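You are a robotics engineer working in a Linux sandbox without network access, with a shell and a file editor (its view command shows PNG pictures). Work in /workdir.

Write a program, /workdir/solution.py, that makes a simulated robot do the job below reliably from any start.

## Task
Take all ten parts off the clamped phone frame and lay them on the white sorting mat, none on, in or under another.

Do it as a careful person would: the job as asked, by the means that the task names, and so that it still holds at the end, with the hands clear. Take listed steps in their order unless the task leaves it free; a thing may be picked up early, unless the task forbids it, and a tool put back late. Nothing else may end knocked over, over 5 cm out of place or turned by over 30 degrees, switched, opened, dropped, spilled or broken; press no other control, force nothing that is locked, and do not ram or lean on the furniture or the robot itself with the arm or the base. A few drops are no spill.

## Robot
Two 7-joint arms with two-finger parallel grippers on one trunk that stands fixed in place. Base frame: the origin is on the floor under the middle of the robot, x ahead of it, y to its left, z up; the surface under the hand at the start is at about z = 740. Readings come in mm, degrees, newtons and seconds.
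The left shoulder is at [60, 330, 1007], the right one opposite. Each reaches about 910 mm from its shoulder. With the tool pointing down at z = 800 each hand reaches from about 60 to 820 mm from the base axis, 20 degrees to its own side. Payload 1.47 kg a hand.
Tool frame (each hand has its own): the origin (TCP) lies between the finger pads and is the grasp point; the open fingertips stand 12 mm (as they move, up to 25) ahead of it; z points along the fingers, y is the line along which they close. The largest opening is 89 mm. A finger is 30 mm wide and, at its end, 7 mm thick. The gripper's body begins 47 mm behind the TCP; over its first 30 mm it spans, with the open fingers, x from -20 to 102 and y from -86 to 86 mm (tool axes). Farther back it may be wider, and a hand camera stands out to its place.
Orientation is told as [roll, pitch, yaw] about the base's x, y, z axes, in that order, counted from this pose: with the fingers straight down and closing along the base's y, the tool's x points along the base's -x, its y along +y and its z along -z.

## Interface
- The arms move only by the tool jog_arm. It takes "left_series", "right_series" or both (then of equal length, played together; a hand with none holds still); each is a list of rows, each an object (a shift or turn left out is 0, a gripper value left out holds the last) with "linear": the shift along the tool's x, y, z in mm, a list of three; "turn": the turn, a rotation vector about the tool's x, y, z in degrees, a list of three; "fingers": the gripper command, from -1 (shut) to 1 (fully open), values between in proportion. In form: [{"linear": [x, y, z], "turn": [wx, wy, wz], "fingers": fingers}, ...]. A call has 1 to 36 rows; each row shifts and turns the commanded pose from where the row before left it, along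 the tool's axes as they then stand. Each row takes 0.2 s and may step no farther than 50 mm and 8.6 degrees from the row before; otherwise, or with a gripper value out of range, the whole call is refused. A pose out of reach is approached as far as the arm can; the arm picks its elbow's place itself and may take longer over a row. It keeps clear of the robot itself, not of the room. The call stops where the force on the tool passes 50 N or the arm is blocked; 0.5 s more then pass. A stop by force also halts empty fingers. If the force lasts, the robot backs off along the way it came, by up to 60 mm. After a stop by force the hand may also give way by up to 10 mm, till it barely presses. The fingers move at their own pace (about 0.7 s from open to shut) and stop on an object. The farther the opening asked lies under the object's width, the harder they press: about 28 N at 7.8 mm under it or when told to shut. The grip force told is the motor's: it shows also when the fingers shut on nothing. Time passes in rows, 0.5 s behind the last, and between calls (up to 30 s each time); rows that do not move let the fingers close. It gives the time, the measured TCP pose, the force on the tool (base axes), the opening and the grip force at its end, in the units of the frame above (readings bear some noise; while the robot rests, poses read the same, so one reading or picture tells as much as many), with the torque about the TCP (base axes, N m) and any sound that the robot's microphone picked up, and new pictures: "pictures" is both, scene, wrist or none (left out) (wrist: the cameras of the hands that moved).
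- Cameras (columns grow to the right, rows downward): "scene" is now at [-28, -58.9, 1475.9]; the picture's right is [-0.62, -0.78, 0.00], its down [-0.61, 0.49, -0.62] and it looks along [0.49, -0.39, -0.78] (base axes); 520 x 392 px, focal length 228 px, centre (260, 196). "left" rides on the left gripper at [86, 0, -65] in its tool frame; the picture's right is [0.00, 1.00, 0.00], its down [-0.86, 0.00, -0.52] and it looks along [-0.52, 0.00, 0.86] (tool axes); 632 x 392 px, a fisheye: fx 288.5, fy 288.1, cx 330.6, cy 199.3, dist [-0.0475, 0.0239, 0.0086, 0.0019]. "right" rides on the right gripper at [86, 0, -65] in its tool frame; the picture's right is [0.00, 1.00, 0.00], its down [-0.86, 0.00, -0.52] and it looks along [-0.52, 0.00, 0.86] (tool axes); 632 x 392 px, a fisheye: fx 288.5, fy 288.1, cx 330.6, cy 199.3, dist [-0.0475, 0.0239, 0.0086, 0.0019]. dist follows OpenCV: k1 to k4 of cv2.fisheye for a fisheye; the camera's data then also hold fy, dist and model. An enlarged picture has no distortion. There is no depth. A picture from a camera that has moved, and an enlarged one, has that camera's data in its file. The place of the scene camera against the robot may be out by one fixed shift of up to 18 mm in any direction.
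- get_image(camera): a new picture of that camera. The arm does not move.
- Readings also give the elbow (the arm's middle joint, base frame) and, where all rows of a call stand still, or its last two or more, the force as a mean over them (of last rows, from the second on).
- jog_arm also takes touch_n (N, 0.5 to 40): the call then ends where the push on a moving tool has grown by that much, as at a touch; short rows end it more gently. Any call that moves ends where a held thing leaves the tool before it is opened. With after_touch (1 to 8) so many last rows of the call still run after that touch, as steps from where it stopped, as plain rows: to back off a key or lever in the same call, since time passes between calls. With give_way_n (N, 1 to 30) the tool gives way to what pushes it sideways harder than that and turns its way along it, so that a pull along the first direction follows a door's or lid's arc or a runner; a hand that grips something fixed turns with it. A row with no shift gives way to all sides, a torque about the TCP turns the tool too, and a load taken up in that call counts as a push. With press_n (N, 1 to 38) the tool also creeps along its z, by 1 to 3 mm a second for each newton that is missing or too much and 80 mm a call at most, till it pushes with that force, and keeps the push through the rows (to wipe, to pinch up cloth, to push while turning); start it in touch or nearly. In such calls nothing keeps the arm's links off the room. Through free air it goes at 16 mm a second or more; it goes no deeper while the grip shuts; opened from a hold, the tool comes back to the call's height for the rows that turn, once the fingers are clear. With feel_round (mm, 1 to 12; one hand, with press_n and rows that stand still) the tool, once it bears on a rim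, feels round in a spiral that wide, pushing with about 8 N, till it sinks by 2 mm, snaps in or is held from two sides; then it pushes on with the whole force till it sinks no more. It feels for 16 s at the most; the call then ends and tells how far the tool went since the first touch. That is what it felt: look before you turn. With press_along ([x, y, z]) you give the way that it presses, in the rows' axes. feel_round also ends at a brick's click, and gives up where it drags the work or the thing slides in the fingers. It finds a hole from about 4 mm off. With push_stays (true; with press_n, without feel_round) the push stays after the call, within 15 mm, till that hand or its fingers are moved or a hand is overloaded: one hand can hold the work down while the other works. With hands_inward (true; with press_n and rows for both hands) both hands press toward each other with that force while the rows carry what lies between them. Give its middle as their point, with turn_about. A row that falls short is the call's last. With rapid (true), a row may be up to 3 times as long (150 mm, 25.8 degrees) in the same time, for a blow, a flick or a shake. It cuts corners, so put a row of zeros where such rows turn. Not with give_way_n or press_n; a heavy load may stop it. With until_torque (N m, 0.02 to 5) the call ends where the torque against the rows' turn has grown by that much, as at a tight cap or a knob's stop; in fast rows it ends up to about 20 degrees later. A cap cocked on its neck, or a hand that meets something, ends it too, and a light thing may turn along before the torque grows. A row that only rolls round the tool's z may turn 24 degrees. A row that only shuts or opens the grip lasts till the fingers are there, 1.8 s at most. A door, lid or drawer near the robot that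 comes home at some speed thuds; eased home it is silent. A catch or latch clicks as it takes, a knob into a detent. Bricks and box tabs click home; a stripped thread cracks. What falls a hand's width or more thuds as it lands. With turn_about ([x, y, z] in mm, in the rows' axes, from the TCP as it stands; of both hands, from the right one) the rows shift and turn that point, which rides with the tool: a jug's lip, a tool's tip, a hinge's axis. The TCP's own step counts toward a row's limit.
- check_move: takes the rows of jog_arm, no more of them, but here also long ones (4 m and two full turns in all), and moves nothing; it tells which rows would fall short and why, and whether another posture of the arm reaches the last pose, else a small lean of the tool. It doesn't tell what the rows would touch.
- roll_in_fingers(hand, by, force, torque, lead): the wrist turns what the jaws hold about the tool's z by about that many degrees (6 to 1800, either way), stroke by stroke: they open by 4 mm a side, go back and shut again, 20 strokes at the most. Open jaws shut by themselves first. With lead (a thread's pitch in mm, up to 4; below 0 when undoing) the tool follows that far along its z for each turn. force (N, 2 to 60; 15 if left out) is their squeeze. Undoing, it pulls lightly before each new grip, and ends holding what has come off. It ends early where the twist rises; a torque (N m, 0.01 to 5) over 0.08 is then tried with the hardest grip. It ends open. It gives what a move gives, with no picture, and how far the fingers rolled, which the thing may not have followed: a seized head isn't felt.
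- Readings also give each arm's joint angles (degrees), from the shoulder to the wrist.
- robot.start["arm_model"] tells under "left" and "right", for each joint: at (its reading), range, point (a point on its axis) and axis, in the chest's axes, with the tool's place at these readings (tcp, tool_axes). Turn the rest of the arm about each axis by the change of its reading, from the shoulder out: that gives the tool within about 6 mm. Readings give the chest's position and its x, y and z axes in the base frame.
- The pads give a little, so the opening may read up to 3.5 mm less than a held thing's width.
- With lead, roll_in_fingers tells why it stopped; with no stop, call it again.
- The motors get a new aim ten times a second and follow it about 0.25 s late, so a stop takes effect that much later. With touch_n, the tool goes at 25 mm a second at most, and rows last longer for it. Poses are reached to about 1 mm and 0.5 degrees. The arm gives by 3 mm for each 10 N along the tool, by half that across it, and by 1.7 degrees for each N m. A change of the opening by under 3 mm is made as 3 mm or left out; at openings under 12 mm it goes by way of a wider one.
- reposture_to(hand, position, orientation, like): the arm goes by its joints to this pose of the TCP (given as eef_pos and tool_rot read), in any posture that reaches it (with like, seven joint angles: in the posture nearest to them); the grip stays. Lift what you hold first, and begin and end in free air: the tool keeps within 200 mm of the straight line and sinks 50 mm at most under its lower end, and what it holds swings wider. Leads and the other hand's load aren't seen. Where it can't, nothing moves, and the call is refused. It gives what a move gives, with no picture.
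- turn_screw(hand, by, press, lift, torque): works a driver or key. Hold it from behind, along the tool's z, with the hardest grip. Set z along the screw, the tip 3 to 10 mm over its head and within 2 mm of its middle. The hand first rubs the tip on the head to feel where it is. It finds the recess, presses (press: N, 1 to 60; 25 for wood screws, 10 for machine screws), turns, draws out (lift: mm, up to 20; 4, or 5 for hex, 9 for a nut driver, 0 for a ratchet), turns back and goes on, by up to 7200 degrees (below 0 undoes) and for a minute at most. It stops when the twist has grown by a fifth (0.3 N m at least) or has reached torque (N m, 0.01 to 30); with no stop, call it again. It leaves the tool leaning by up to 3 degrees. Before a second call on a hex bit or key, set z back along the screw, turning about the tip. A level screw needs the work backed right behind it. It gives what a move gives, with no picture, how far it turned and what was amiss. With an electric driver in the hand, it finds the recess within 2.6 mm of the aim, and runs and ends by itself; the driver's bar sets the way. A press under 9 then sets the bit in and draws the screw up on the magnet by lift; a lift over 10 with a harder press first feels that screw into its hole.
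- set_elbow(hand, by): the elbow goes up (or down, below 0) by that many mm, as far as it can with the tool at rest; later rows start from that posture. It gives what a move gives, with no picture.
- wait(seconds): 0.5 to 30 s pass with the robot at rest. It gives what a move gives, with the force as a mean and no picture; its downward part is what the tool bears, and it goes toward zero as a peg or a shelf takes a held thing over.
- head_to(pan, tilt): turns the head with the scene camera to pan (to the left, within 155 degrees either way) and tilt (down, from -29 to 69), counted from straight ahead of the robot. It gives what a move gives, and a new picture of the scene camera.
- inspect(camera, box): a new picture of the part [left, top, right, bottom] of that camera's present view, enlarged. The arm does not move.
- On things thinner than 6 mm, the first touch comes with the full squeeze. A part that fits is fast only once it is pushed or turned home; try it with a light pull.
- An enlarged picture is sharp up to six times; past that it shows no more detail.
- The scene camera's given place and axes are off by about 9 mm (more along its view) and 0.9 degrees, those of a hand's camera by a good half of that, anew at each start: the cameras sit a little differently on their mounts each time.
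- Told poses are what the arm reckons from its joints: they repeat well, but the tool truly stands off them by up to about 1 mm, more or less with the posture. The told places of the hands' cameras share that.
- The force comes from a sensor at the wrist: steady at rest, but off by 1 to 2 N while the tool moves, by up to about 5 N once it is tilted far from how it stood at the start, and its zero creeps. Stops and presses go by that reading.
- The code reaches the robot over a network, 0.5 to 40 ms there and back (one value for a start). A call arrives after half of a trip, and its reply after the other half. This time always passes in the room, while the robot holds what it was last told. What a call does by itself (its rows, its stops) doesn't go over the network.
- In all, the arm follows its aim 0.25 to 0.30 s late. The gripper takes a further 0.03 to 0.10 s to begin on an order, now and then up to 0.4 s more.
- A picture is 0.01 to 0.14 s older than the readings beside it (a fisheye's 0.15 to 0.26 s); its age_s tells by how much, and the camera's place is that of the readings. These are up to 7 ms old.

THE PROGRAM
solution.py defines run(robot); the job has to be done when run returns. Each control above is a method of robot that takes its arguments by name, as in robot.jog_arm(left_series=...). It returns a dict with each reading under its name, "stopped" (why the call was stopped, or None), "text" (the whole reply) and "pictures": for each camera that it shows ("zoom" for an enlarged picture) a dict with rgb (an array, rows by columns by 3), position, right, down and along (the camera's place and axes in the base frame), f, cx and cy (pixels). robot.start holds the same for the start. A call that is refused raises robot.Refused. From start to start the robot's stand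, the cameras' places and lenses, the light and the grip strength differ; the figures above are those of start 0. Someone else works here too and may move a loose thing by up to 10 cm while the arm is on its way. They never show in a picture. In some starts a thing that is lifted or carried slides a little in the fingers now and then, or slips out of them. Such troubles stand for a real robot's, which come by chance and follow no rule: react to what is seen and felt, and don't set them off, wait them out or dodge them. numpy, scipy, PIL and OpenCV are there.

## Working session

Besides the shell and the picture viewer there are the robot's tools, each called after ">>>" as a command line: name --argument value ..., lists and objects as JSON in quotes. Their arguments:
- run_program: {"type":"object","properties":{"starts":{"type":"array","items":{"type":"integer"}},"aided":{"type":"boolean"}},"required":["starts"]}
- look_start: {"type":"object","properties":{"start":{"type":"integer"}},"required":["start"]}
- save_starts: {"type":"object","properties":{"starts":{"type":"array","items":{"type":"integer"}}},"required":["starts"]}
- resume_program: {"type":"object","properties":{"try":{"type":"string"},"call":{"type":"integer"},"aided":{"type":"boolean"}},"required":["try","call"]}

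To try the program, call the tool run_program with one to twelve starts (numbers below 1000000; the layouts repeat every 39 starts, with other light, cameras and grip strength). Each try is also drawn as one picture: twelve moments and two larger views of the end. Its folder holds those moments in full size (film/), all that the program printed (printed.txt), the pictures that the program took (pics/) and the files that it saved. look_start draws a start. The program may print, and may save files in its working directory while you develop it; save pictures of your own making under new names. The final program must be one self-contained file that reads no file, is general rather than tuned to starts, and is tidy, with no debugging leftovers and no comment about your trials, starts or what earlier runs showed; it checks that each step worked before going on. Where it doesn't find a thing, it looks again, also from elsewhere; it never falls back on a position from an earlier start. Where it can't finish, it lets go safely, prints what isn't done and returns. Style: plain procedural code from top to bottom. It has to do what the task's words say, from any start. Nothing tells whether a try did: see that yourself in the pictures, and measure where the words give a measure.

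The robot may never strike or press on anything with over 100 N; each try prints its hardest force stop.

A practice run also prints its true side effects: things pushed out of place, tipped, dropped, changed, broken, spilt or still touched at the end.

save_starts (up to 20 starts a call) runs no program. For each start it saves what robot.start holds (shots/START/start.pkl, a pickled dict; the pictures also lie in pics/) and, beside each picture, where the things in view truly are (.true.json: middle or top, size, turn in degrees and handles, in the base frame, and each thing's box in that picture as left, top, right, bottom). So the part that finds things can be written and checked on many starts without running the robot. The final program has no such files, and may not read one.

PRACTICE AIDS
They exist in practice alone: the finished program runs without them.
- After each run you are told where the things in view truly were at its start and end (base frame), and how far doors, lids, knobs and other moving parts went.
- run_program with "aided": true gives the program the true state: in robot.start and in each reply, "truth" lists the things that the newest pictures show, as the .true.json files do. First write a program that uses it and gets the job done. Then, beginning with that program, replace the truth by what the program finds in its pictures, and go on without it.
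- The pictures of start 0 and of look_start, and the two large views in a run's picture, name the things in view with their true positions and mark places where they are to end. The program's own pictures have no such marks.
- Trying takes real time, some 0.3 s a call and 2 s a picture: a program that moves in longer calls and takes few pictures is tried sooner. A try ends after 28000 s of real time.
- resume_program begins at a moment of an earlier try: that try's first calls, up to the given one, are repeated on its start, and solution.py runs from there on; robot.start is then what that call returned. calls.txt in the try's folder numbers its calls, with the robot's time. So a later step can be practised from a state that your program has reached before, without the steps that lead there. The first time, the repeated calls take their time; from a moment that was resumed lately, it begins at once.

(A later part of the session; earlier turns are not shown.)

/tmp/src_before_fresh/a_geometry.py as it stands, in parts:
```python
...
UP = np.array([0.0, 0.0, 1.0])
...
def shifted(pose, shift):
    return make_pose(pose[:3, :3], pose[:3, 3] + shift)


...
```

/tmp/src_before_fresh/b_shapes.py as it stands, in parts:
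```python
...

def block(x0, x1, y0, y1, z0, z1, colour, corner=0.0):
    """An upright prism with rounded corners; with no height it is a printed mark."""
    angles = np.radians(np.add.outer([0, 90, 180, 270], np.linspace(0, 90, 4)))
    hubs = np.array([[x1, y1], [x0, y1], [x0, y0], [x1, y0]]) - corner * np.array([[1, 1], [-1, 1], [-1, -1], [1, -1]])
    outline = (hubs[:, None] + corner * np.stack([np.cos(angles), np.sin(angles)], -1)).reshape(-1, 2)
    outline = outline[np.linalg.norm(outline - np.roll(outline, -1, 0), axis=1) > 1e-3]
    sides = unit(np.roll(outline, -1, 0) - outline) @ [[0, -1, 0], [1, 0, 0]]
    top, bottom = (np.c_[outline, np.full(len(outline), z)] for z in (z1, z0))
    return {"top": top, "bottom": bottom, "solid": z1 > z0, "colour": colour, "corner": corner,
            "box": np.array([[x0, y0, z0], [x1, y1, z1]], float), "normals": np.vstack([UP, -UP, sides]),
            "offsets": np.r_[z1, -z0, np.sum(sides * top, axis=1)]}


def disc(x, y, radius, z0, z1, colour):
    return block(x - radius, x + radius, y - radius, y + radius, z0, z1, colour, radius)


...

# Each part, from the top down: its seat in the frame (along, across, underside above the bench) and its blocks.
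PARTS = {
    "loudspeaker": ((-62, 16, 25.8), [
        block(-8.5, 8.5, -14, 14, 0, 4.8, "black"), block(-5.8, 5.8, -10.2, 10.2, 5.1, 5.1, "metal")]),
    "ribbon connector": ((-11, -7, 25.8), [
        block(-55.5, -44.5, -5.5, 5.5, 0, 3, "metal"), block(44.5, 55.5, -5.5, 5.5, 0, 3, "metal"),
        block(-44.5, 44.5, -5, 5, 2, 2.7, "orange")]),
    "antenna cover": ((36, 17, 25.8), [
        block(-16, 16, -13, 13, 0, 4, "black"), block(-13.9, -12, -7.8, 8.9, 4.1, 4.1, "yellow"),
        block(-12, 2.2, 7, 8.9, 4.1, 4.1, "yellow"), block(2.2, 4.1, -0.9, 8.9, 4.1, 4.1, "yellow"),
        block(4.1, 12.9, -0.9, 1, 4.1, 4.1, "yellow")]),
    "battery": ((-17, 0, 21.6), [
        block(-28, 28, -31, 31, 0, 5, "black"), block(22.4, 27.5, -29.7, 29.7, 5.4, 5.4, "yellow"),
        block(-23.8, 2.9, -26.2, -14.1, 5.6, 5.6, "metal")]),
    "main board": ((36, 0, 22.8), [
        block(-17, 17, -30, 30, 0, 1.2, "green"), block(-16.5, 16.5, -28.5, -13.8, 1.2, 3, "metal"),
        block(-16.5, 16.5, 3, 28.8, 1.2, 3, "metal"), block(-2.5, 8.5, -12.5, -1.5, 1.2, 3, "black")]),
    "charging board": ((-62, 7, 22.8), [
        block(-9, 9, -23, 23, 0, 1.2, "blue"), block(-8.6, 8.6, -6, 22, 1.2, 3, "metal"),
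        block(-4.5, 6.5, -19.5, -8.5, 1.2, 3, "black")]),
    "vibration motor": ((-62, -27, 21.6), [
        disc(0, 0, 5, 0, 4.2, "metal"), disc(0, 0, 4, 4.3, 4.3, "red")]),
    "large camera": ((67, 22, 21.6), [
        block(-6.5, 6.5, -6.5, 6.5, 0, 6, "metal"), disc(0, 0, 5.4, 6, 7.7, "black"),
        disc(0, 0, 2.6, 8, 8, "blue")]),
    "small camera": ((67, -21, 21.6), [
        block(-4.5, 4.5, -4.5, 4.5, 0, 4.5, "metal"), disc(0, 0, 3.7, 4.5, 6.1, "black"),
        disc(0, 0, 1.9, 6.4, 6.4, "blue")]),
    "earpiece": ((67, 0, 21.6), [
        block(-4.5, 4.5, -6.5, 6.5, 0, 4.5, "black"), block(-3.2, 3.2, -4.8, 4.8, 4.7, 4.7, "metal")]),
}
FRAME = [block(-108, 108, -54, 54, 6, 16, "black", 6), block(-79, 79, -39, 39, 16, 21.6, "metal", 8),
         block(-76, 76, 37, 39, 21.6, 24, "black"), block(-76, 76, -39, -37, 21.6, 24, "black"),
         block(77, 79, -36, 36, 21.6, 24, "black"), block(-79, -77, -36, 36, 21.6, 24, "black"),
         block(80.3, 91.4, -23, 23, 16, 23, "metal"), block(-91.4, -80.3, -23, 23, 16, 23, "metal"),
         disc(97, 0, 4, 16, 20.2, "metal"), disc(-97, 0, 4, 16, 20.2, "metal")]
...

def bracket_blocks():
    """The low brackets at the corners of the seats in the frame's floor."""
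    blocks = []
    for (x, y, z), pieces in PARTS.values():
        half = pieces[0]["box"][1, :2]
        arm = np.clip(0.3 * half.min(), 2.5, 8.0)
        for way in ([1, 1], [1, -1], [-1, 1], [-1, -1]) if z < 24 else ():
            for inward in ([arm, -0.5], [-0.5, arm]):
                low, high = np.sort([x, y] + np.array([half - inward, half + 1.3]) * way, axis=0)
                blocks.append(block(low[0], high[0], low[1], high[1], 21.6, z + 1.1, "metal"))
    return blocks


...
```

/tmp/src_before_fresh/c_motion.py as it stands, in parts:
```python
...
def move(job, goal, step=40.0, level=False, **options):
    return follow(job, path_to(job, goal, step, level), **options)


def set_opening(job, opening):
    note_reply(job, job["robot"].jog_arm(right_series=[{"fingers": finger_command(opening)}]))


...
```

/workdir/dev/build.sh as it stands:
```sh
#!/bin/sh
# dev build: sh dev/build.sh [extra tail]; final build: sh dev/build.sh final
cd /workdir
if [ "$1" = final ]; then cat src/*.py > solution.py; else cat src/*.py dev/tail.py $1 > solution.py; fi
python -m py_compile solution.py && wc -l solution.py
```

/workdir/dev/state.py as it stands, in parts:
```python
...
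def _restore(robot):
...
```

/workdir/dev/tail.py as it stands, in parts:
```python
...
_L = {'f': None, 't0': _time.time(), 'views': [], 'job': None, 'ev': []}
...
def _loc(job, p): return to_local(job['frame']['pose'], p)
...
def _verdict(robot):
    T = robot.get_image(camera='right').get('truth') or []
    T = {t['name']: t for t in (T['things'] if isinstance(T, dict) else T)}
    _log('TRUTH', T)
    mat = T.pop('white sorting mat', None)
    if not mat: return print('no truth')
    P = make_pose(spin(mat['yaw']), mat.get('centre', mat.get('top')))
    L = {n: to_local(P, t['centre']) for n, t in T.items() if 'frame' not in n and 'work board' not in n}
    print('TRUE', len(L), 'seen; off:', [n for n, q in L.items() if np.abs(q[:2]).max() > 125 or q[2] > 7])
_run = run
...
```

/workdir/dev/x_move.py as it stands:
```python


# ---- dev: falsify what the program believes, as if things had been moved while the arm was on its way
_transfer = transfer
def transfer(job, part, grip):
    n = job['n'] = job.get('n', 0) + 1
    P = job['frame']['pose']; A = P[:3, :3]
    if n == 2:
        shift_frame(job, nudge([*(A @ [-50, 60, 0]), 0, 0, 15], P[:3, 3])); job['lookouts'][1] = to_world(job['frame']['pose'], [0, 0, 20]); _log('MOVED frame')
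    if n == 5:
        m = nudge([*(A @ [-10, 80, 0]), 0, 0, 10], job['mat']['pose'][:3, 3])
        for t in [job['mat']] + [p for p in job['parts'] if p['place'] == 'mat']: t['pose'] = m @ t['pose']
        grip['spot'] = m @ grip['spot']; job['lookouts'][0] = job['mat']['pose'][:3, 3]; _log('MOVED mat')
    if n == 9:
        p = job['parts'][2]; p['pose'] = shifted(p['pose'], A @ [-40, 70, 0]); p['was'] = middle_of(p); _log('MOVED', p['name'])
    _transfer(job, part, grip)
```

```bash
cd /workdir; python - <<'E'
import re,glob
for p in glob.glob('src/*.py'):
    s=open(p).read()
    s=re.sub(r', "(black|metal|orange|yellow|green|blue|red|white)"','',s)
    s=s.replace('z0, z1, colour, corner=0.0)','z0, z1, corner=0.0)').replace(' "colour": colour,','').replace('z0, z1, colour','z0, z1')
    open(p,'w').write(s)
p='src/b_shapes.py'; s=open(p).read()
a=s.index('# Each part, from the top down'); b=s.index('def bracket_blocks')
s=s[:a]+'''# Each part, from the top down: its seat in the frame (along, across, underside above the bench) and its blocks.
PARTS = {
    "loudspeaker": ((-62, 16, 25.8), [block(-8.5, 8.5, -14, 14, 0, 4.8), block(-5.8, 5.8, -10.2, 10.2, 5.1, 5.1)]),
    "ribbon connector": ((-11, -7, 25.8), [
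        block(-55.5, -44.5, -5.5, 5.5, 0, 3), block(44.5, 55.5, -5.5, 5.5, 0, 3), block(-44.5, 44.5, -5, 5, 2, 2.7)]),
    "antenna cover": ((36, 17, 25.8), [
        block(-16, 16, -13, 13, 0, 4), block(-13.9, -12, -7.8, 8.9, 4.1, 4.1), block(-12, 2.2, 7, 8.9, 4.1, 4.1),
        block(2.2, 4.1, -0.9, 8.9, 4.1, 4.1), block(4.1, 12.9, -0.9, 1, 4.1, 4.1)]),
    "battery": ((-17, 0, 21.6), [
        block(-28, 28, -31, 31, 0, 5), block(22.4, 27.5, -29.7, 29.7, 5.4, 5.4),
        block(-23.8, 2.9, -26.2, -14.1, 5.6, 5.6)]),
    "main board": ((36, 0, 22.8), [
        block(-17, 17, -30, 30, 0, 1.2), block(-16.5, 16.5, -28.5, -13.8, 1.2, 3),
        block(-16.5, 16.5, 3, 28.8, 1.2, 3), block(-2.5, 8.5, -12.5, -1.5, 1.2, 3)]),
    "charging board": ((-62, 7, 22.8), [
        block(-9, 9, -23, 23, 0, 1.2), block(-8.6, 8.6, -6, 22, 1.2, 3), block(-4.5, 6.5, -19.5, -8.5, 1.2, 3)]),
    "vibration motor": ((-62, -27, 21.6), [disc(0, 0, 5, 0, 4.2), disc(0, 0, 4, 4.3, 4.3)]),
    "large camera": ((67, 22, 21.6), [
        block(-6.5, 6.5, -6.5, 6.5, 0, 6), disc(0, 0, 5.4, 6, 7.7), disc(0, 0, 2.6, 8, 8)]),
    "small camera": ((67, -21, 21.6), [
        block(-4.5, 4.5, -4.5, 4.5, 0, 4.5), disc(0, 0, 3.7, 4.5, 6.1), disc(0, 0, 1.9, 6.4, 6.4)]),
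    "earpiece": ((67, 0, 21.6), [block(-4.5, 4.5, -6.5, 6.5, 0, 4.5), block(-3.2, 3.2, -4.8, 4.8, 4.7, 4.7)]),
}
# The clamp's base, the frame's floor and its four rims, the clamp's jaws and their screws.
FRAME = [block(-108, 108, -54, 54, 6, 16, 6), block(-79, 79, -39, 39, 16, 21.6, 8),
         block(-76, 76, 37, 39, 21.6, 24), block(-76, 76, -39, -37, 21.6, 24),
         block(77, 79, -36, 36, 21.6, 24), block(-79, -77, -36, 36, 21.6, 24),
         block(80.3, 91.4, -23, 23, 16, 23), block(-91.4, -80.3, -23, 23, 16, 23),
         disc(97, 0, 4, 16, 20.2), disc(-97, 0, 4, 16, 20.2)]
BOARD = [block(-135, 135, -85, 85, 0, 6, 10)]
BENCH = [block(-900, 900, -900, 900, -20, 0)]
MAT = [block(-135, 135, -130, 130, 0, 0, 10)]


'''+s[b:]
open(p,'w').write(s)
E
python - <<'E'
import glob,numpy as np
def load(d):
    g={}
    for f in sorted(glob.glob(d+'/*.py')): exec(open(f).read(),g)
    return g
a,b=load('/tmp/src_before_fresh'),load('/workdir/src')
def flat(g): return [p for _,bl in g['PARTS'].values() for p in bl]+g['FRAME']+g['BOARD']+g['BENCH']+g['MAT']+g['bracket_blocks']()+g['finger_blocks'](30)
print('shapes same:',len(flat(a))==len(flat(b)) and all(np.array_equal(x['top'],y['top']) and np.array_equal(x['bottom'],y['bottom']) for x,y in zip(flat(a),flat(b))), [v[0] for v in a['PARTS'].values()]==[v[0] for v in b['PARTS'].values()])
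E
grep -n "block(\|disc(" src/f_survey.py src/b_shapes.py | grep -v "^src/b_shapes.py:[5-8][0-9]" | cut -c1-150; sh dev/build.sh dev/x_move.py
```

```text
shapes same: True True
src/f_survey.py:165:    blocks = [block(-width, width, *sorted(way * (half + np.array(span))), tip - 15, tip - back)
src/b_shapes.py:5:def block(x0, x1, y0, y1, z0, z1, corner=0.0):
src/b_shapes.py:18:def disc(x, y, radius, z0, z1):
src/b_shapes.py:19:    return block(x - radius, x + radius, y - radius, y + radius, z0, z1, radius)
src/b_shapes.py:100:                blocks.append(block(low[0], high[0], low[1], high[1], 21.6, z + 1.1))
src/b_shapes.py:107:    return [block(-15, 15, *sorted([way * opening / 2, way * (opening / 2 + thickness)]), -50, tip - back)
1417 solution.py
```

>>> run_program --starts '[60,54]' --aided true

```text
start 60: the program ran to its end; ended at 3265 s after 1850 calls; force stops 0; side effects: frame motor on the floor; picture: runs/038_start60/film.png
truly, at the start (base frame, mm): white sorting mat top [823.0, -238.0, 740.0], turned 135.0 degrees; blue charging board middle [583.0, 34.0, 764.0], turned -45.0 degrees; vibration motor middle [559.0, 10.0, 764.0], turned -45.0 degrees; green main board middle [647.0, -40.0, 764.0], turned -45.0 degrees; earpiece middle [669.0, -62.0, 764.0], turned -45.0 degrees; small camera module middle [654.0, -77.0, 765.0], turned -45.0 degrees; large camera module middle [684.0, -47.0, 765.0], turned -45.0 degrees; black pouch battery middle [610.0, -3.0, 764.0], turned -45.0 degrees; orange ribbon connector middle [609.0, -12.0, 768.0], turned -45.0 degrees; loudspeaker module middle [589.0, 40.0, 768.0], turned -45.0 degrees; antenna cover middle [659.0, -28.0, 768.0], turned -45.0 degrees; clamped phone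 frame middle [622.0, -15.0, 755.0], turned -45.0 degrees; blue work board middle [618.0, -18.0, 743.0], turned -45.0 degrees
truly, at the end (base frame, mm): white sorting mat top [823.0, -238.0, 740.0], turned 135.0 degrees; blue charging board middle [816.0, -152.0, 741.0], turned -45.0 degrees; vibration motor middle [750.0, -279.0, 2.0], turned -99.0 degrees; green main board middle [761.0, -186.0, 741.0], turned 45.0 degrees; earpiece middle [828.0, -377.0, 742.0], turned -45.0 degrees; small camera module middle [860.0, -293.0, 743.0], turned 18.0 degrees; large camera module middle [688.0, -238.0, 744.0], turned -135.0 degrees; black pouch battery middle [829.0, -230.0, 743.0], turned -45.0 degrees; orange ribbon connector middle [817.0, -309.0, 742.0], turned -45.0 degrees; loudspeaker module middle [773.0, -321.0, 742.0], turned -135.0 degrees; antenna cover middle [726.0, -264.0, 742.0], turned -45.0 degrees; clamped phone frame middle [620.0, -16.0, 755.0], turned -45.0 degrees; blue work board middle [618.0, -18.0, 743.0], turned -45.0 degrees
Not laid on the mat: small camera
TRUE 10 seen; off: []
unwind aim_at:ribbo locate:ribbo+ locate:anten+ locate:louds+ carry:vibra locate:vibra+ take_hold:vibra locate:anten+ locate:vibra+ take_hold:vibra locate:vibra+ take_hold:small locate:small+ take_hold:small locate:small+ take_hold:small locate:small+ aim_at:small locate:small+ take_hold:small locate:small+ take_hold:small locate:small+ take_hold:small locate:small+ take_hold:small locate:small+ take_hold:small locate:small+ take_hold:small locate:small 2684s

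start 54: the program ran to its end; ended at 966 s after 540 calls; force stops 0; side effects: none; picture: runs/038_start54/film.png
truly, at the start (base frame, mm): white sorting mat top [464.0, -600.0, 740.0], turned 90.0 degrees; blue charging board middle [486.0, -238.0, 764.0], turned -90.0 degrees; vibration motor middle [452.0, -238.0, 764.0], turned -90.0 degrees; green main board middle [479.0, -336.0, 764.0], turned -90.0 degrees; earpiece middle [479.0, -367.0, 764.0], turned -90.0 degrees; small camera module middle [458.0, -367.0, 765.0], turned -90.0 degrees; large camera module middle [501.0, -367.0, 765.0], turned -90.0 degrees; black pouch battery middle [479.0, -283.0, 764.0], turned -90.0 degrees; orange ribbon connector middle [472.0, -289.0, 768.0], turned -90.0 degrees; loudspeaker module middle [495.0, -238.0, 768.0], turned -90.0 degrees; antenna cover middle [496.0, -336.0, 768.0], turned -90.0 degrees; clamped phone frame middle [479.0, -300.0, 755.0], turned -90.0 degrees; blue work board middle [474.0, -300.0, 743.0], turned -90.0 degrees
truly, at the end (base frame, mm): white sorting mat top [464.0, -600.0, 740.0], turned 90.0 degrees; blue charging board middle [464.0, -576.0, 741.0], turned -90.0 degrees; vibration motor middle [456.0, -664.0, 742.0], turned -90.0 degrees; green main board middle [393.0, -623.0, 741.0], turned -90.0 degrees; earpiece middle [370.0, -576.0, 742.0], turned -180.0 degrees; small camera module middle [408.0, -703.0, 743.0], turned 0.0 degrees; large camera module middle [456.0, -623.0, 744.0], turned 180.0 degrees; black pouch battery middle [537.0, -639.0, 743.0], turned 0.0 degrees; orange ribbon connector middle [513.0, -703.0, 742.0], turned -180.0 degrees; loudspeaker module middle [369.0, -695.0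, 742.0], turned -180.0 degrees; antenna cover middle [552.0, -569.0, 742.0], turned 90.0 degrees; clamped phone frame middle [477.0, -299.0, 755.0], turned -90.0 degrees; blue work board middle [474.0, -300.0, 743.0], turned -90.0 degrees
All ten parts lie apart on the mat.
TRUE 10 seen; off: []
aim_at:ribbo locate:ribbo+ locate:anten+ locate:louds+ locate:anten locate:anten+ locate:small+ 839s
```

```bash
cd /workdir; sed -i 's/or q\[2\] > 7\]/or abs(q[2]) > 7]/' dev/tail.py; n=$(grep -n "carry vibration motor False" runs/038_start60/log.txt | cut -d: -f1); sed -n "$((n-4)),$((n+1))p" runs/038_start60/log.txt | cut -c1-200; tail -n +$((n-18)) runs/038_start60/log.txt | grep "MOVED\|PLAN\|FIT\|False\|STATE" | sed -e 's/ m-*[0-9.]* ov.* tcp/ tcp/' -e 's/ up \[.*\] yaw/ yaw/' -e 's/:mat/:M/g' -e 's/:seat/:s/g' | cut -c1-112 | head -62
```

```text
  374    jog t404 n5 t4.7 tcp [-61.84 -21.91  57.5 ] miss [ 0.38 -0.56 -0.17] low 28.6 w9.4 F [-0.3, -0.7, -0.3] q [ -9  40  43 113 -52  22  23] el 1207 
  374   take_hold vibration motor True
  375    jog t405 n3  tcp [-61.63 -22.26  69.6 ] miss [ 0.62 -0.71 -0.39] low 40.7 w9.4 F [-0.5, -0.8, -0.5] q [-10  38  45 113 -50  23  21] el 1213 
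  379    jog t410 n29  tcp [206.77 -74.24  70.  ] miss [115.   132.45  45.65] low 41.5 w0.0 F [0.0, -0.3, -0.2] q [ -9  39  23  98 -43  29  51] el 1203 STOP 18 held thing left the tool; the comm
  379   carry vibration motor False
  379    open 17.0 -> 16.8 F [-0.3, -0.7, -0.3] tcp [206.84 -74.31  70.  ]
  354   STATE loud:M ribb:M ante:M batt:M main:M char:s vibr:s larg:s smal:s earp:s
  361 PLAN vibration motor seat tcp [-62.   -22.52  50.54] spot [ 380.19 -109.34    0.14]
  379   carry vibration motor False
  399   FIT vibration motor score 0.19 merit 0.10+0.12 at [39.   0.8 25.2] yaw -8 v 52
  412   FIT vibration motor score 0.12 merit -0.02+0.02 at [22.1 -3.1 25.5] yaw 179 v 55
  425   FIT vibration motor score 0.12 merit 0.11+0.05 at [ 21.4 -34.   25. ] yaw -180 v 58
  439   FIT vibration motor score 0.12 merit 0.10+0.12 at [38.7  1.2 24.6] yaw -3 v 61
  439   STATE loud:M ribb:M ante:M batt:M main:M char:s vibr:loose larg:s smal:s earp:s
  446 PLAN vibration motor loose tcp [37.26  1.09 51.19] spot [ 404.26 -107.42    5.  ]
  446 MOVED antenna cover
  458   take_hold vibration motor False
  488   FIT antenna cover score 0.10 merit 0.32+0.00 at [ 251.4 -101.9    1.9] yaw -0 v 67
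  503   FIT vibration motor score 0.25 merit 0.16+0.08 at [38.5  0.6 24.4] yaw 0 v 70
  503   STATE loud:M ribb:M ante:M batt:M main:M char:s vibr:loose larg:s smal:s earp:s
  510 PLAN vibration motor loose tcp [37.59  0.63 50.27] spot [ 380.35 -107.49    5.  ]
  522   take_hold vibration motor False
  543   FIT vibration motor score 0.21 merit 0.02+0.04 at [16.9 -8.3 27.7] yaw 38 v 76
  555   FIT vibration motor score 0.19 merit 0.11-0.05 at [37.1 -2.3 24.7] yaw 3 v 79
  567   FIT vibration motor score 0.17 merit -0.02+0.10 at [ 23.7 -16.4  26.4] yaw -5 v 82
  580   FIT vibration motor score 0.15 merit 0.09+0.00 at [-60.5 -33.6  25. ] yaw -109 v 85
  607   FIT vibration motor score 0.25 merit -0.01+0.02 at [22.1 -2.8 25.1] yaw -179 v 91
  619   FIT vibration motor score 0.25 merit 0.08-0.05 at [36.1 -2.4 24.6] yaw 5 v 94
  631   FIT vibration motor score 0.22 merit 0.02+0.00 at [ 37.8 -24.8  25.8] yaw 2 v 97
  642   FIT vibration motor score 0.19 merit 0.11+0.00 at [ 32.1 -38.   25.5] yaw 6 v 100
  653   FIT vibration motor score 0.19 merit 0.12-0.07 at [39.2  1.1 24.7] yaw -91 v 103
  665   FIT vibration motor score 0.18 merit 0.07+0.01 at [68.7  0.  27.3] yaw -143 v 106
  676   FIT vibration motor score 0.16 merit 0.11+0.02 at [-58.7 -38.7  25. ] yaw -4 v 109
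  687   FIT vibration motor score 0.16 merit 0.14+0.00 at [ 67.2 -21.6  26.8] yaw 117 v 112
  687   STATE loud:M ribb:M ante:M batt:M main:M char:s vibr:loose larg:s smal:s earp:s
  691 PLAN large camera seat tcp [67.   22.   49.24] spot [ 204.32 -109.48    0.  ]
  717   STATE loud:M ribb:M ante:M batt:M main:M char:s vibr:loose larg:M smal:s earp:s
  720 PLAN earpiece seat tcp [68.12 -0.   50.96] spot [ 403.94 -109.86    0.03]
  749   STATE loud:M ribb:M ante:M batt:M main:M char:s vibr:loose larg:M smal:s earp:M
  751 PLAN charging board seat tcp [-60.72   7.48  52.72] spot [236.13  43.36   0.22]
  784   STATE loud:M ribb:M ante:M batt:M main:M char:M vibr:loose larg:M smal:s earp:M
  787 PLAN vibration motor loose tcp [ 73.61 -18.56  51.83] spot [364.05 -28.29   2.57]
  814   STATE loud:M ribb:M ante:M batt:M main:M char:M vibr:M larg:M smal:s earp:M
  817 PLAN small camera seat tcp [ 67.89 -21.    50.95] spot [ 364.23 -108.57    0.06]
  825   take_hold small camera False
  845   FIT small camera score 0.15 merit 0.01+0.03 at [90.6 -6.7 26. ] yaw 90 v 130
  860   FIT small camera score 0.14 merit 0.01+0.04 at [ 77.7 -16.1  27.3] yaw -91 v 133
  873   FIT small camera score 0.12 merit -0.02+0.05 at [111.  -27.6  11.2] yaw -42 v 136
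  885   FIT small camera score 0.11 merit 0.00+0.04 at [41.5  0.2 26.3] yaw -23 v 139
  911   FIT small camera score 0.19 merit 0.04+0.05 at [34.4 -3.4 26.4] yaw -51 v 145
  924   FIT small camera score 0.16 merit 0.06+0.07 at [ 22.5 -35.9  27. ] yaw -119 v 148
  936   FIT small camera score 0.16 merit -0.01+0.00 at [-67.2 -15.4  26.5] yaw -15 v 151
  949   FIT small camera score 0.16 merit 0.04+0.00 at [-65.   -2.3  26.4] yaw 66 v 154
  961   FIT small camera score 0.14 merit -0.00+0.05 at [ 81.6 -18.3  28.5] yaw -53 v 157
  974   FIT small camera score 0.14 merit 0.03+0.04 at [39.4 -3.6 25.8] yaw 173 v 160
  986   FIT small camera score 0.13 merit 0.00+0.04 at [ 82.  -17.7  28.6] yaw -81 v 163
  999   FIT small camera score 0.13 merit -0.01+0.00 at [205.8 -37.9   7.5] yaw 121 v 166
  999   STATE loud:M ribb:M ante:M batt:M main:M char:M vibr:M larg:M smal:loose earp:M
 1001 PLAN small camera loose tcp [ 23.51 -40.67  51.33] spot [ 367.18 -108.22    4.5 ]
 1011   take_hold small camera False
 1032   FIT small camera score 0.18 merit 0.03+0.12 at [34.6 -3.4 26.1] yaw -24 v 172
 1045   FIT small camera score 0.17 merit 0.05+0.12 at [34.  -2.9 26.8] yaw -147 v 175
 1057   FIT small camera score 0.16 merit -0.01+0.11 at [ 40.9 -19.   24.5] yaw -89 v 178
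 1070   FIT small camera score 0.15 merit 0.02+0.12 at [37.9  1.9 26.6] yaw 46 v 181
 1100   FIT small camera score 0.20 merit 0.03+0.01 at [92.3  0.5 27.3] yaw -103 v 187
 1113   FIT small camera score 0.18 merit 0.04+0.12 at [38.  -2.  25.4] yaw 90 v 190
 1125   FIT small camera score 0.18 merit -0.02+0.00 at [-70.1 -14.   24.9] yaw -89 v 193
 1138   FIT small camera score 0.17 merit 0.05+0.12 at [35.7 -1.6 26. ] yaw 57 v 196
```

```bash
cd /workdir; awk '$2>400 && $2<414' runs/038_start60/calls.txt; cat > solution.py <<'E'
import numpy as np
def show(r):
    T = r.get('truth') or []
    T = T['things'] if isinstance(T, dict) else T
    print(r.get('t'), [(t['centre'], t.get('tilt')) for t in T if 'motor' in t['name']])
def run(robot):
    t = robot.start['text']; print([l[:160] for l in t.split('\n') if not l.startswith(('left_', 'right_', 'chest', 'head'))][:8])
    for k in range(4):
        show(robot.get_image(camera='right'))
        r = robot.wait(seconds=0.5); print([l[:120] for l in r['text'].split('\n') if 'sound' in l or 'thud' in l])
E
```

```text
226 401.6 s jog_arm
227 402.6 s jog_arm
228 404.2 s jog_arm
229 405.4 s jog_arm
230 409.5 s jog_arm
231 410.5 s jog_arm
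232 411.2 s jog_arm
233 412.6 s jog_arm
234 413.8 s wait
235 413.8 s inspect
```

>>> resume_program --try "038_start60" --call 230 --aided true

```text
start 60: the program ran to its end; ended at 414 s after 8 calls; force stops 0; side effects: frame motor on the floor; picture: runs/039_start60/film.png
truly, at the start (base frame, mm): white sorting mat top [823.0, -238.0, 740.0], turned 135.0 degrees; blue charging board middle [583.0, 34.0, 764.0], turned -45.0 degrees; vibration motor middle [559.0, 10.0, 764.0], turned -45.0 degrees; green main board middle [647.0, -40.0, 764.0], turned -45.0 degrees; earpiece middle [669.0, -62.0, 764.0], turned -45.0 degrees; small camera module middle [654.0, -77.0, 765.0], turned -45.0 degrees; large camera module middle [684.0, -47.0, 765.0], turned -45.0 degrees; black pouch battery middle [610.0, -3.0, 764.0], turned -45.0 degrees; orange ribbon connector middle [609.0, -12.0, 768.0], turned -45.0 degrees; loudspeaker module middle [589.0, 40.0, 768.0], turned -45.0 degrees; antenna cover middle [659.0, -28.0, 768.0], turned -45.0 degrees; clamped phone frame middle [622.0, -15.0, 755.0], turned -45.0 degrees; blue work board middle [618.0, -18.0, 743.0], turned -45.0 degrees
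truly, at the end (base frame, mm): white sorting mat top [823.0, -238.0, 740.0], turned 135.0 degrees; blue charging board middle [581.0, 33.0, 764.0], turned -45.0 degrees; vibration motor middle [750.0, -279.0, 2.0], turned -99.0 degrees; green main board middle [761.0, -186.0, 741.0], turned 45.0 degrees; earpiece middle [668.0, -63.0, 764.0], turned -45.0 degrees; small camera module middle [653.0, -78.0, 765.0], turned -45.0 degrees; large camera module middle [683.0, -48.0, 765.0], turned -45.0 degrees; black pouch battery middle [829.0, -230.0, 743.0], turned -45.0 degrees; orange ribbon connector middle [817.0, -309.0, 742.0], turned -45.0 degrees; loudspeaker module middle [773.0, -321.0, 742.0], turned -135.0 degrees; antenna cover middle [726.0, -264.0, 742.0], turned -45.0 degrees; clamped phone frame middle [620.0, -16.0, 755.0], turned -45.0 degrees; blue work board middle [618.0, -18.0, 743.0], turned -45.0 degrees
['t: 409.5', "right joints allow a turn about the tool's z of: [190.0, -240.0]", 'stopped in row 18 (right hand): the held thing left the tool; the commanded pose is now the measured one']
None [([471.0, -188.0, 272.0], 64)]
['heard: thud']
None [([750.0, -279.0, 2.0], 180)]
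[]
None [([750.0, -279.0, 2.0], 180)]
[]
None [([750.0, -279.0, 2.0], 180)]
[]
```

```bash
cd /workdir; python - <<'E'
import glob,re
for f in sorted(glob.glob('runs/*/log.txt')):
    L=open(f).read().split('\n')
    for i,l in enumerate(L):
        if 'held thing left' in l:
            tcp=re.search(r'tcp (\[[^]]*\])',l).group(1)
            plan=[x for x in L[:i] if 'PLAN' in x][-1:]
            plan=re.sub(r' tcp.*','',plan[0][11:]) if plan else ''
            fits=[]
            for x in L[i:]:
                if 'FIT' in x: fits.append(re.search(r'merit.*?\]',x).group(0))
                if 'STATE' in x: break
            print(f[5:-8],re.sub(r' +',' ',plan+' | stop '+tcp+' | '+(max(fits) if fits else '')))
E
```

```text
021_start9 battery seat m2.6 ov3.3 slack0.6 bears0 w56.0 (0, 0, 8) y [1. 0. 0.] | stop [ 90.83 -16.26 68.8 ] | 
022_start0 vibration motor loose m5.7 ov4.2 slack3.0 bears1 w10.0 (0, 0, 0) y [-0.06 1. 0. ] | stop [403.56 -76.05 65.5 ] | 
023_start0  | stop [-61.86 6.25 54.3 ] | 
023_start0  | stop [-61.46 7.51 54. ] | 
023_start0  | stop [-61.32 7.02 52.3 ] | 
023_start0  | stop [-59.08 6.64 50.8 ] | 
023_start0  | stop [-61.59 7.26 54.2 ] | 
023_start0  | stop [-60.63 7.66 52.3 ] | 
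023_start0  | stop [-62.57 6.74 55.4 ] | 
023_start0  | stop [-62.71 7.54 55.7 ] | 
027_start9 vibration motor seat m3.4 ov3.9 slack1.2 bears1 w10.0 (0, 0, 22) y [ 1. -0. 0.] | stop [-62.11 -22.22 70.2 ] | merit 0.33+0.00 at [-61. -28.3 24.9]
029_start41 antenna cover seat m5.4 ov4.3 slack3.0 bears1 w26.0 (0, 1, -22) y [-0. -1. 0.] | stop [148.32 -15.43 68.6 ] | merit 0.21+0.12 at [197.8 31.1 2. ]
035_start61 antenna cover seat m5.4 ov4.3 slack3.0 bears1 w26.0 (0, 1, -22) y [ 0. -1. 0.] | stop [130.46 -12.54 70.3 ] | merit 0.28+0.12 at [118.4 14.6 13.7]
035_start61 antenna cover loose m5.5 ov4.5 slack3.0 bears1 w32.0 (0, 0, 22) y [ 0.84 -0.47 -0.28] | stop [198.1 -22.83 71. ] | merit 0.31+0.12 at [225.7 6.2 2.2]
037_start60 battery seat m3.9 ov2.6 slack3.0 bears1 w62.0 (0, 1, 22) y [-0. 1. 0.] | stop [189.59 53.56 70. ] | merit 0.37+0.12 at [162.1 36.2 6.2]
038_start60 vibration motor seat m3.7 ov3.9 slack1.2 bears1 w10.0 (0, 0, 22) y [1. 0. 0.] | stop [206.77 -74.24 70. ] | merit 0.11+0.05 at [ 21.4 -34. 25. ]
```

```bash
cd /workdir; cat > dev/x_soft.py <<'E'


def _show(robot):
    T = robot.get_image(camera='right').get('truth') or []
    T = T['things'] if isinstance(T, dict) else T
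    return [(_loc(_L['job'], np.array(t['centre'])).round().tolist(), t.get('tilt')) for t in T if 'motor' in t['name']]
def _run(robot):
    job = _L['job'] = _restore(robot)
    set_opening(job, _W); print('w', job['opening'], 'force', job['reading']['right_grip_force'])
    move(job, shifted(job['command'], 7 * UP), 1.5, touch_n=5)
    move(job, shifted(job['command'], 12 * UP), 6)
    A = job['frame']['pose'][:3, :3]
    s = move(job, shifted(job['command'], A @ [442, -87, 0]), 16)
    print(s and s[:60], _loc(job, job['tool'][:3, 3]), 'w', job['opening'], 'force', job['reading']['right_grip_force'], _show(robot))
    robot.wait(seconds=1.5); print(_show(robot))
def _verdict(robot): pass
E
n=$(grep -n "carry vibration motor False" runs/038_start60/log.txt | cut -d: -f1); head -$n runs/038_start60/log.txt | grep " view" | tail -1; sed -n "$((n-9)),$((n-4))p" runs/038_start60/log.txt | cut -c1-130; python dev/mkstate.py 038_start60 49 >/dev/null; (cat dev/state.py dev/x_soft.py; echo "_W = 7.5") > dev/_x.py; sh dev/build.sh dev/_x.py
```

```text
  367    view 49
  369    jog t398 n1  tcp [-62.28 -25.87  56.8 ] miss [1.02 0.43 0.15] low 27.7 w12.9 F [-0.4, -0.9, -0.3] q [ -9  39  42 114 -51 
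  369    jog t399 n1  tcp [-61.92 -24.38  56.7 ] miss [-0.03  0.14 -0.39] low 27.6 w12.9 F [-0.2, -0.7, -0.2] q [ -9  39  42 113 -
  371    jog t402 n8 t1.5 tcp [-62.41 -21.62  50.8 ] miss [-0.37  0.56  1.02] low 21.7 w12.9 F [-0.4, -0.6, 0.1] q [ -8  40  42 11
  371   lower_fingers vibration motor True
  372    open 0 -> 9.4 F [-0.6, -1.3, 1.0] tcp [-62.34 -21.84  51.3 ]
  374    jog t404 n5 t4.7 tcp [-61.84 -21.91  57.5 ] miss [ 0.38 -0.56 -0.17] low 28.6 w9.4 F [-0.3, -0.7, -0.3] q [ -9  40  43 11
1429 solution.py
```

>>> resume_program --try "038_start60" --call 226 --aided true

```text
start 60: the program ran to its end; ended at 414 s after 9 calls; force stops 0; side effects: none; picture: runs/040_start60/film.png
truly, at the start (base frame, mm): white sorting mat top [823.0, -238.0, 740.0], turned 135.0 degrees; blue charging board middle [583.0, 34.0, 764.0], turned -45.0 degrees; vibration motor middle [559.0, 10.0, 764.0], turned -45.0 degrees; green main board middle [647.0, -40.0, 764.0], turned -45.0 degrees; earpiece middle [669.0, -62.0, 764.0], turned -45.0 degrees; small camera module middle [654.0, -77.0, 765.0], turned -45.0 degrees; large camera module middle [684.0, -47.0, 765.0], turned -45.0 degrees; black pouch battery middle [610.0, -3.0, 764.0], turned -45.0 degrees; orange ribbon connector middle [609.0, -12.0, 768.0], turned -45.0 degrees; loudspeaker module middle [589.0, 40.0, 768.0], turned -45.0 degrees; antenna cover middle [659.0, -28.0, 768.0], turned -45.0 degrees; clamped phone frame middle [622.0, -15.0, 755.0], turned -45.0 degrees; blue work board middle [618.0, -18.0, 743.0], turned -45.0 degrees
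truly, at the end (base frame, mm): white sorting mat top [823.0, -238.0, 740.0], turned 135.0 degrees; blue charging board middle [581.0, 33.0, 764.0], turned -45.0 degrees; vibration motor middle [693.0, -296.0, 742.0], turned 55.0 degrees; green main board middle [761.0, -186.0, 741.0], turned 45.0 degrees; earpiece middle [668.0, -63.0, 764.0], turned -45.0 degrees; small camera module middle [653.0, -78.0, 765.0], turned -45.0 degrees; large camera module middle [683.0, -48.0, 765.0], turned -45.0 degrees; black pouch battery middle [829.0, -230.0, 743.0], turned -45.0 degrees; orange ribbon connector middle [817.0, -309.0, 742.0], turned -45.0 degrees; loudspeaker module middle [773.0, -321.0, 742.0], turned -135.0 degrees; antenna cover middle [726.0, -264.0, 742.0], turned -45.0 degrees; clamped phone frame middle [620.0, -16.0, 755.0], turned -45.0 degrees; blue work board middle [618.0, -18.0, 743.0], turned -45.0 degrees
w 9.4 force 18.3
stopped in row 23 (right hand): the held thing left the tool [285.3  -90.12  68.6 ] w 8.8 force 0.0 [([250.0, -147.0, 2.0], 0)]
[([250.0, -147.0, 2.0], 0)]
 13s
```

```bash
cd /workdir; cat > dev/x_soft.py <<'E'


def _show(robot):
    T = robot.get_image(camera='right').get('truth') or []
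    T = T['things'] if isinstance(T, dict) else T
    return [(_loc(_L['job'], np.array(t['centre'])).round().tolist(), t.get('tilt')) for t in T if 'motor' in t['name']]
def _run(robot):
    import os
    k = int(os.path.basename(os.getcwd())[:3]) if os.path.basename(os.getcwd())[:3].isdigit() else int(_time.time())
    job = _L['job'] = _restore(robot)
    set_opening(job, 0)
    move(job, shifted(job['command'], 7 * UP), 1.5, touch_n=5)
    if _EASE: set_opening(job, job['opening'] - _EASE)
    print(k % 1000, 'w', job['opening'], 'force', job['reading']['right_grip_force'])
    move(job, shifted(job['command'], 12 * UP), 6)
    A = job['frame']['pose'][:3, :3]
    s = move(job, shifted(job['command'], A @ [442, -87 + 9 * (k % 7), 0]), 16)
    print(s and s[:17], _loc(job, job['tool'][:3, 3]), 'w', job['opening'], 'force', job['reading']['right_grip_force'])
    robot.wait(seconds=1.5); print(_show(robot))
def _verdict(robot): pass
E
(cat dev/state.py dev/x_soft.py; echo "_EASE = 2") > dev/_x.py; sh dev/build.sh dev/_x.py
```

```text
1433 solution.py
```

>>> resume_program --try "038_start60" --call 226 --aided true

```text
start 60: the program ran to its end; ended at 416 s after 9 calls; force stops 0; side effects: frame motor is still touched; picture: runs/041_start60/film.png
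truly, at the start (base frame, mm): white sorting mat top [823.0, -238.0, 740.0], turned 135.0 degrees; blue charging board middle [583.0, 34.0, 764.0], turned -45.0 degrees; vibration motor middle [559.0, 10.0, 764.0], turned -45.0 degrees; green main board middle [647.0, -40.0, 764.0], turned -45.0 degrees; earpiece middle [669.0, -62.0, 764.0], turned -45.0 degrees; small camera module middle [654.0, -77.0, 765.0], turned -45.0 degrees; large camera module middle [684.0, -47.0, 765.0], turned -45.0 degrees; black pouch battery middle [610.0, -3.0, 764.0], turned -45.0 degrees; orange ribbon connector middle [609.0, -12.0, 768.0], turned -45.0 degrees; loudspeaker module middle [589.0, 40.0, 768.0], turned -45.0 degrees; antenna cover middle [659.0, -28.0, 768.0], turned -45.0 degrees; clamped phone frame middle [622.0, -15.0, 755.0], turned -45.0 degrees; blue work board middle [618.0, -18.0, 743.0], turned -45.0 degrees
truly, at the end (base frame, mm): white sorting mat top [823.0, -238.0, 740.0], turned 135.0 degrees; blue charging board middle [581.0, 33.0, 764.0], turned -45.0 degrees; vibration motor middle [841.0, -321.0, 782.0], turned -45.0 degrees; green main board middle [761.0, -186.0, 741.0], turned 45.0 degrees; black pouch battery middle [829.0, -230.0, 743.0], turned -45.0 degrees; orange ribbon connector middle [817.0, -309.0, 742.0], turned -45.0 degrees; loudspeaker module middle [773.0, -321.0, 742.0], turned -135.0 degrees; antenna cover middle [726.0, -264.0, 742.0], turned -45.0 degrees; clamped phone frame middle [620.0, -16.0, 755.0], turned -45.0 degrees; blue work board middle [618.0, -18.0, 743.0], turned -45.0 degrees
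41 w 9.4 force 15.7
out of reach [372.89 -54.99  69.  ] w 9.4 force 15.6
[([373.0, -61.0, 42.0], 0)]
 15s
```

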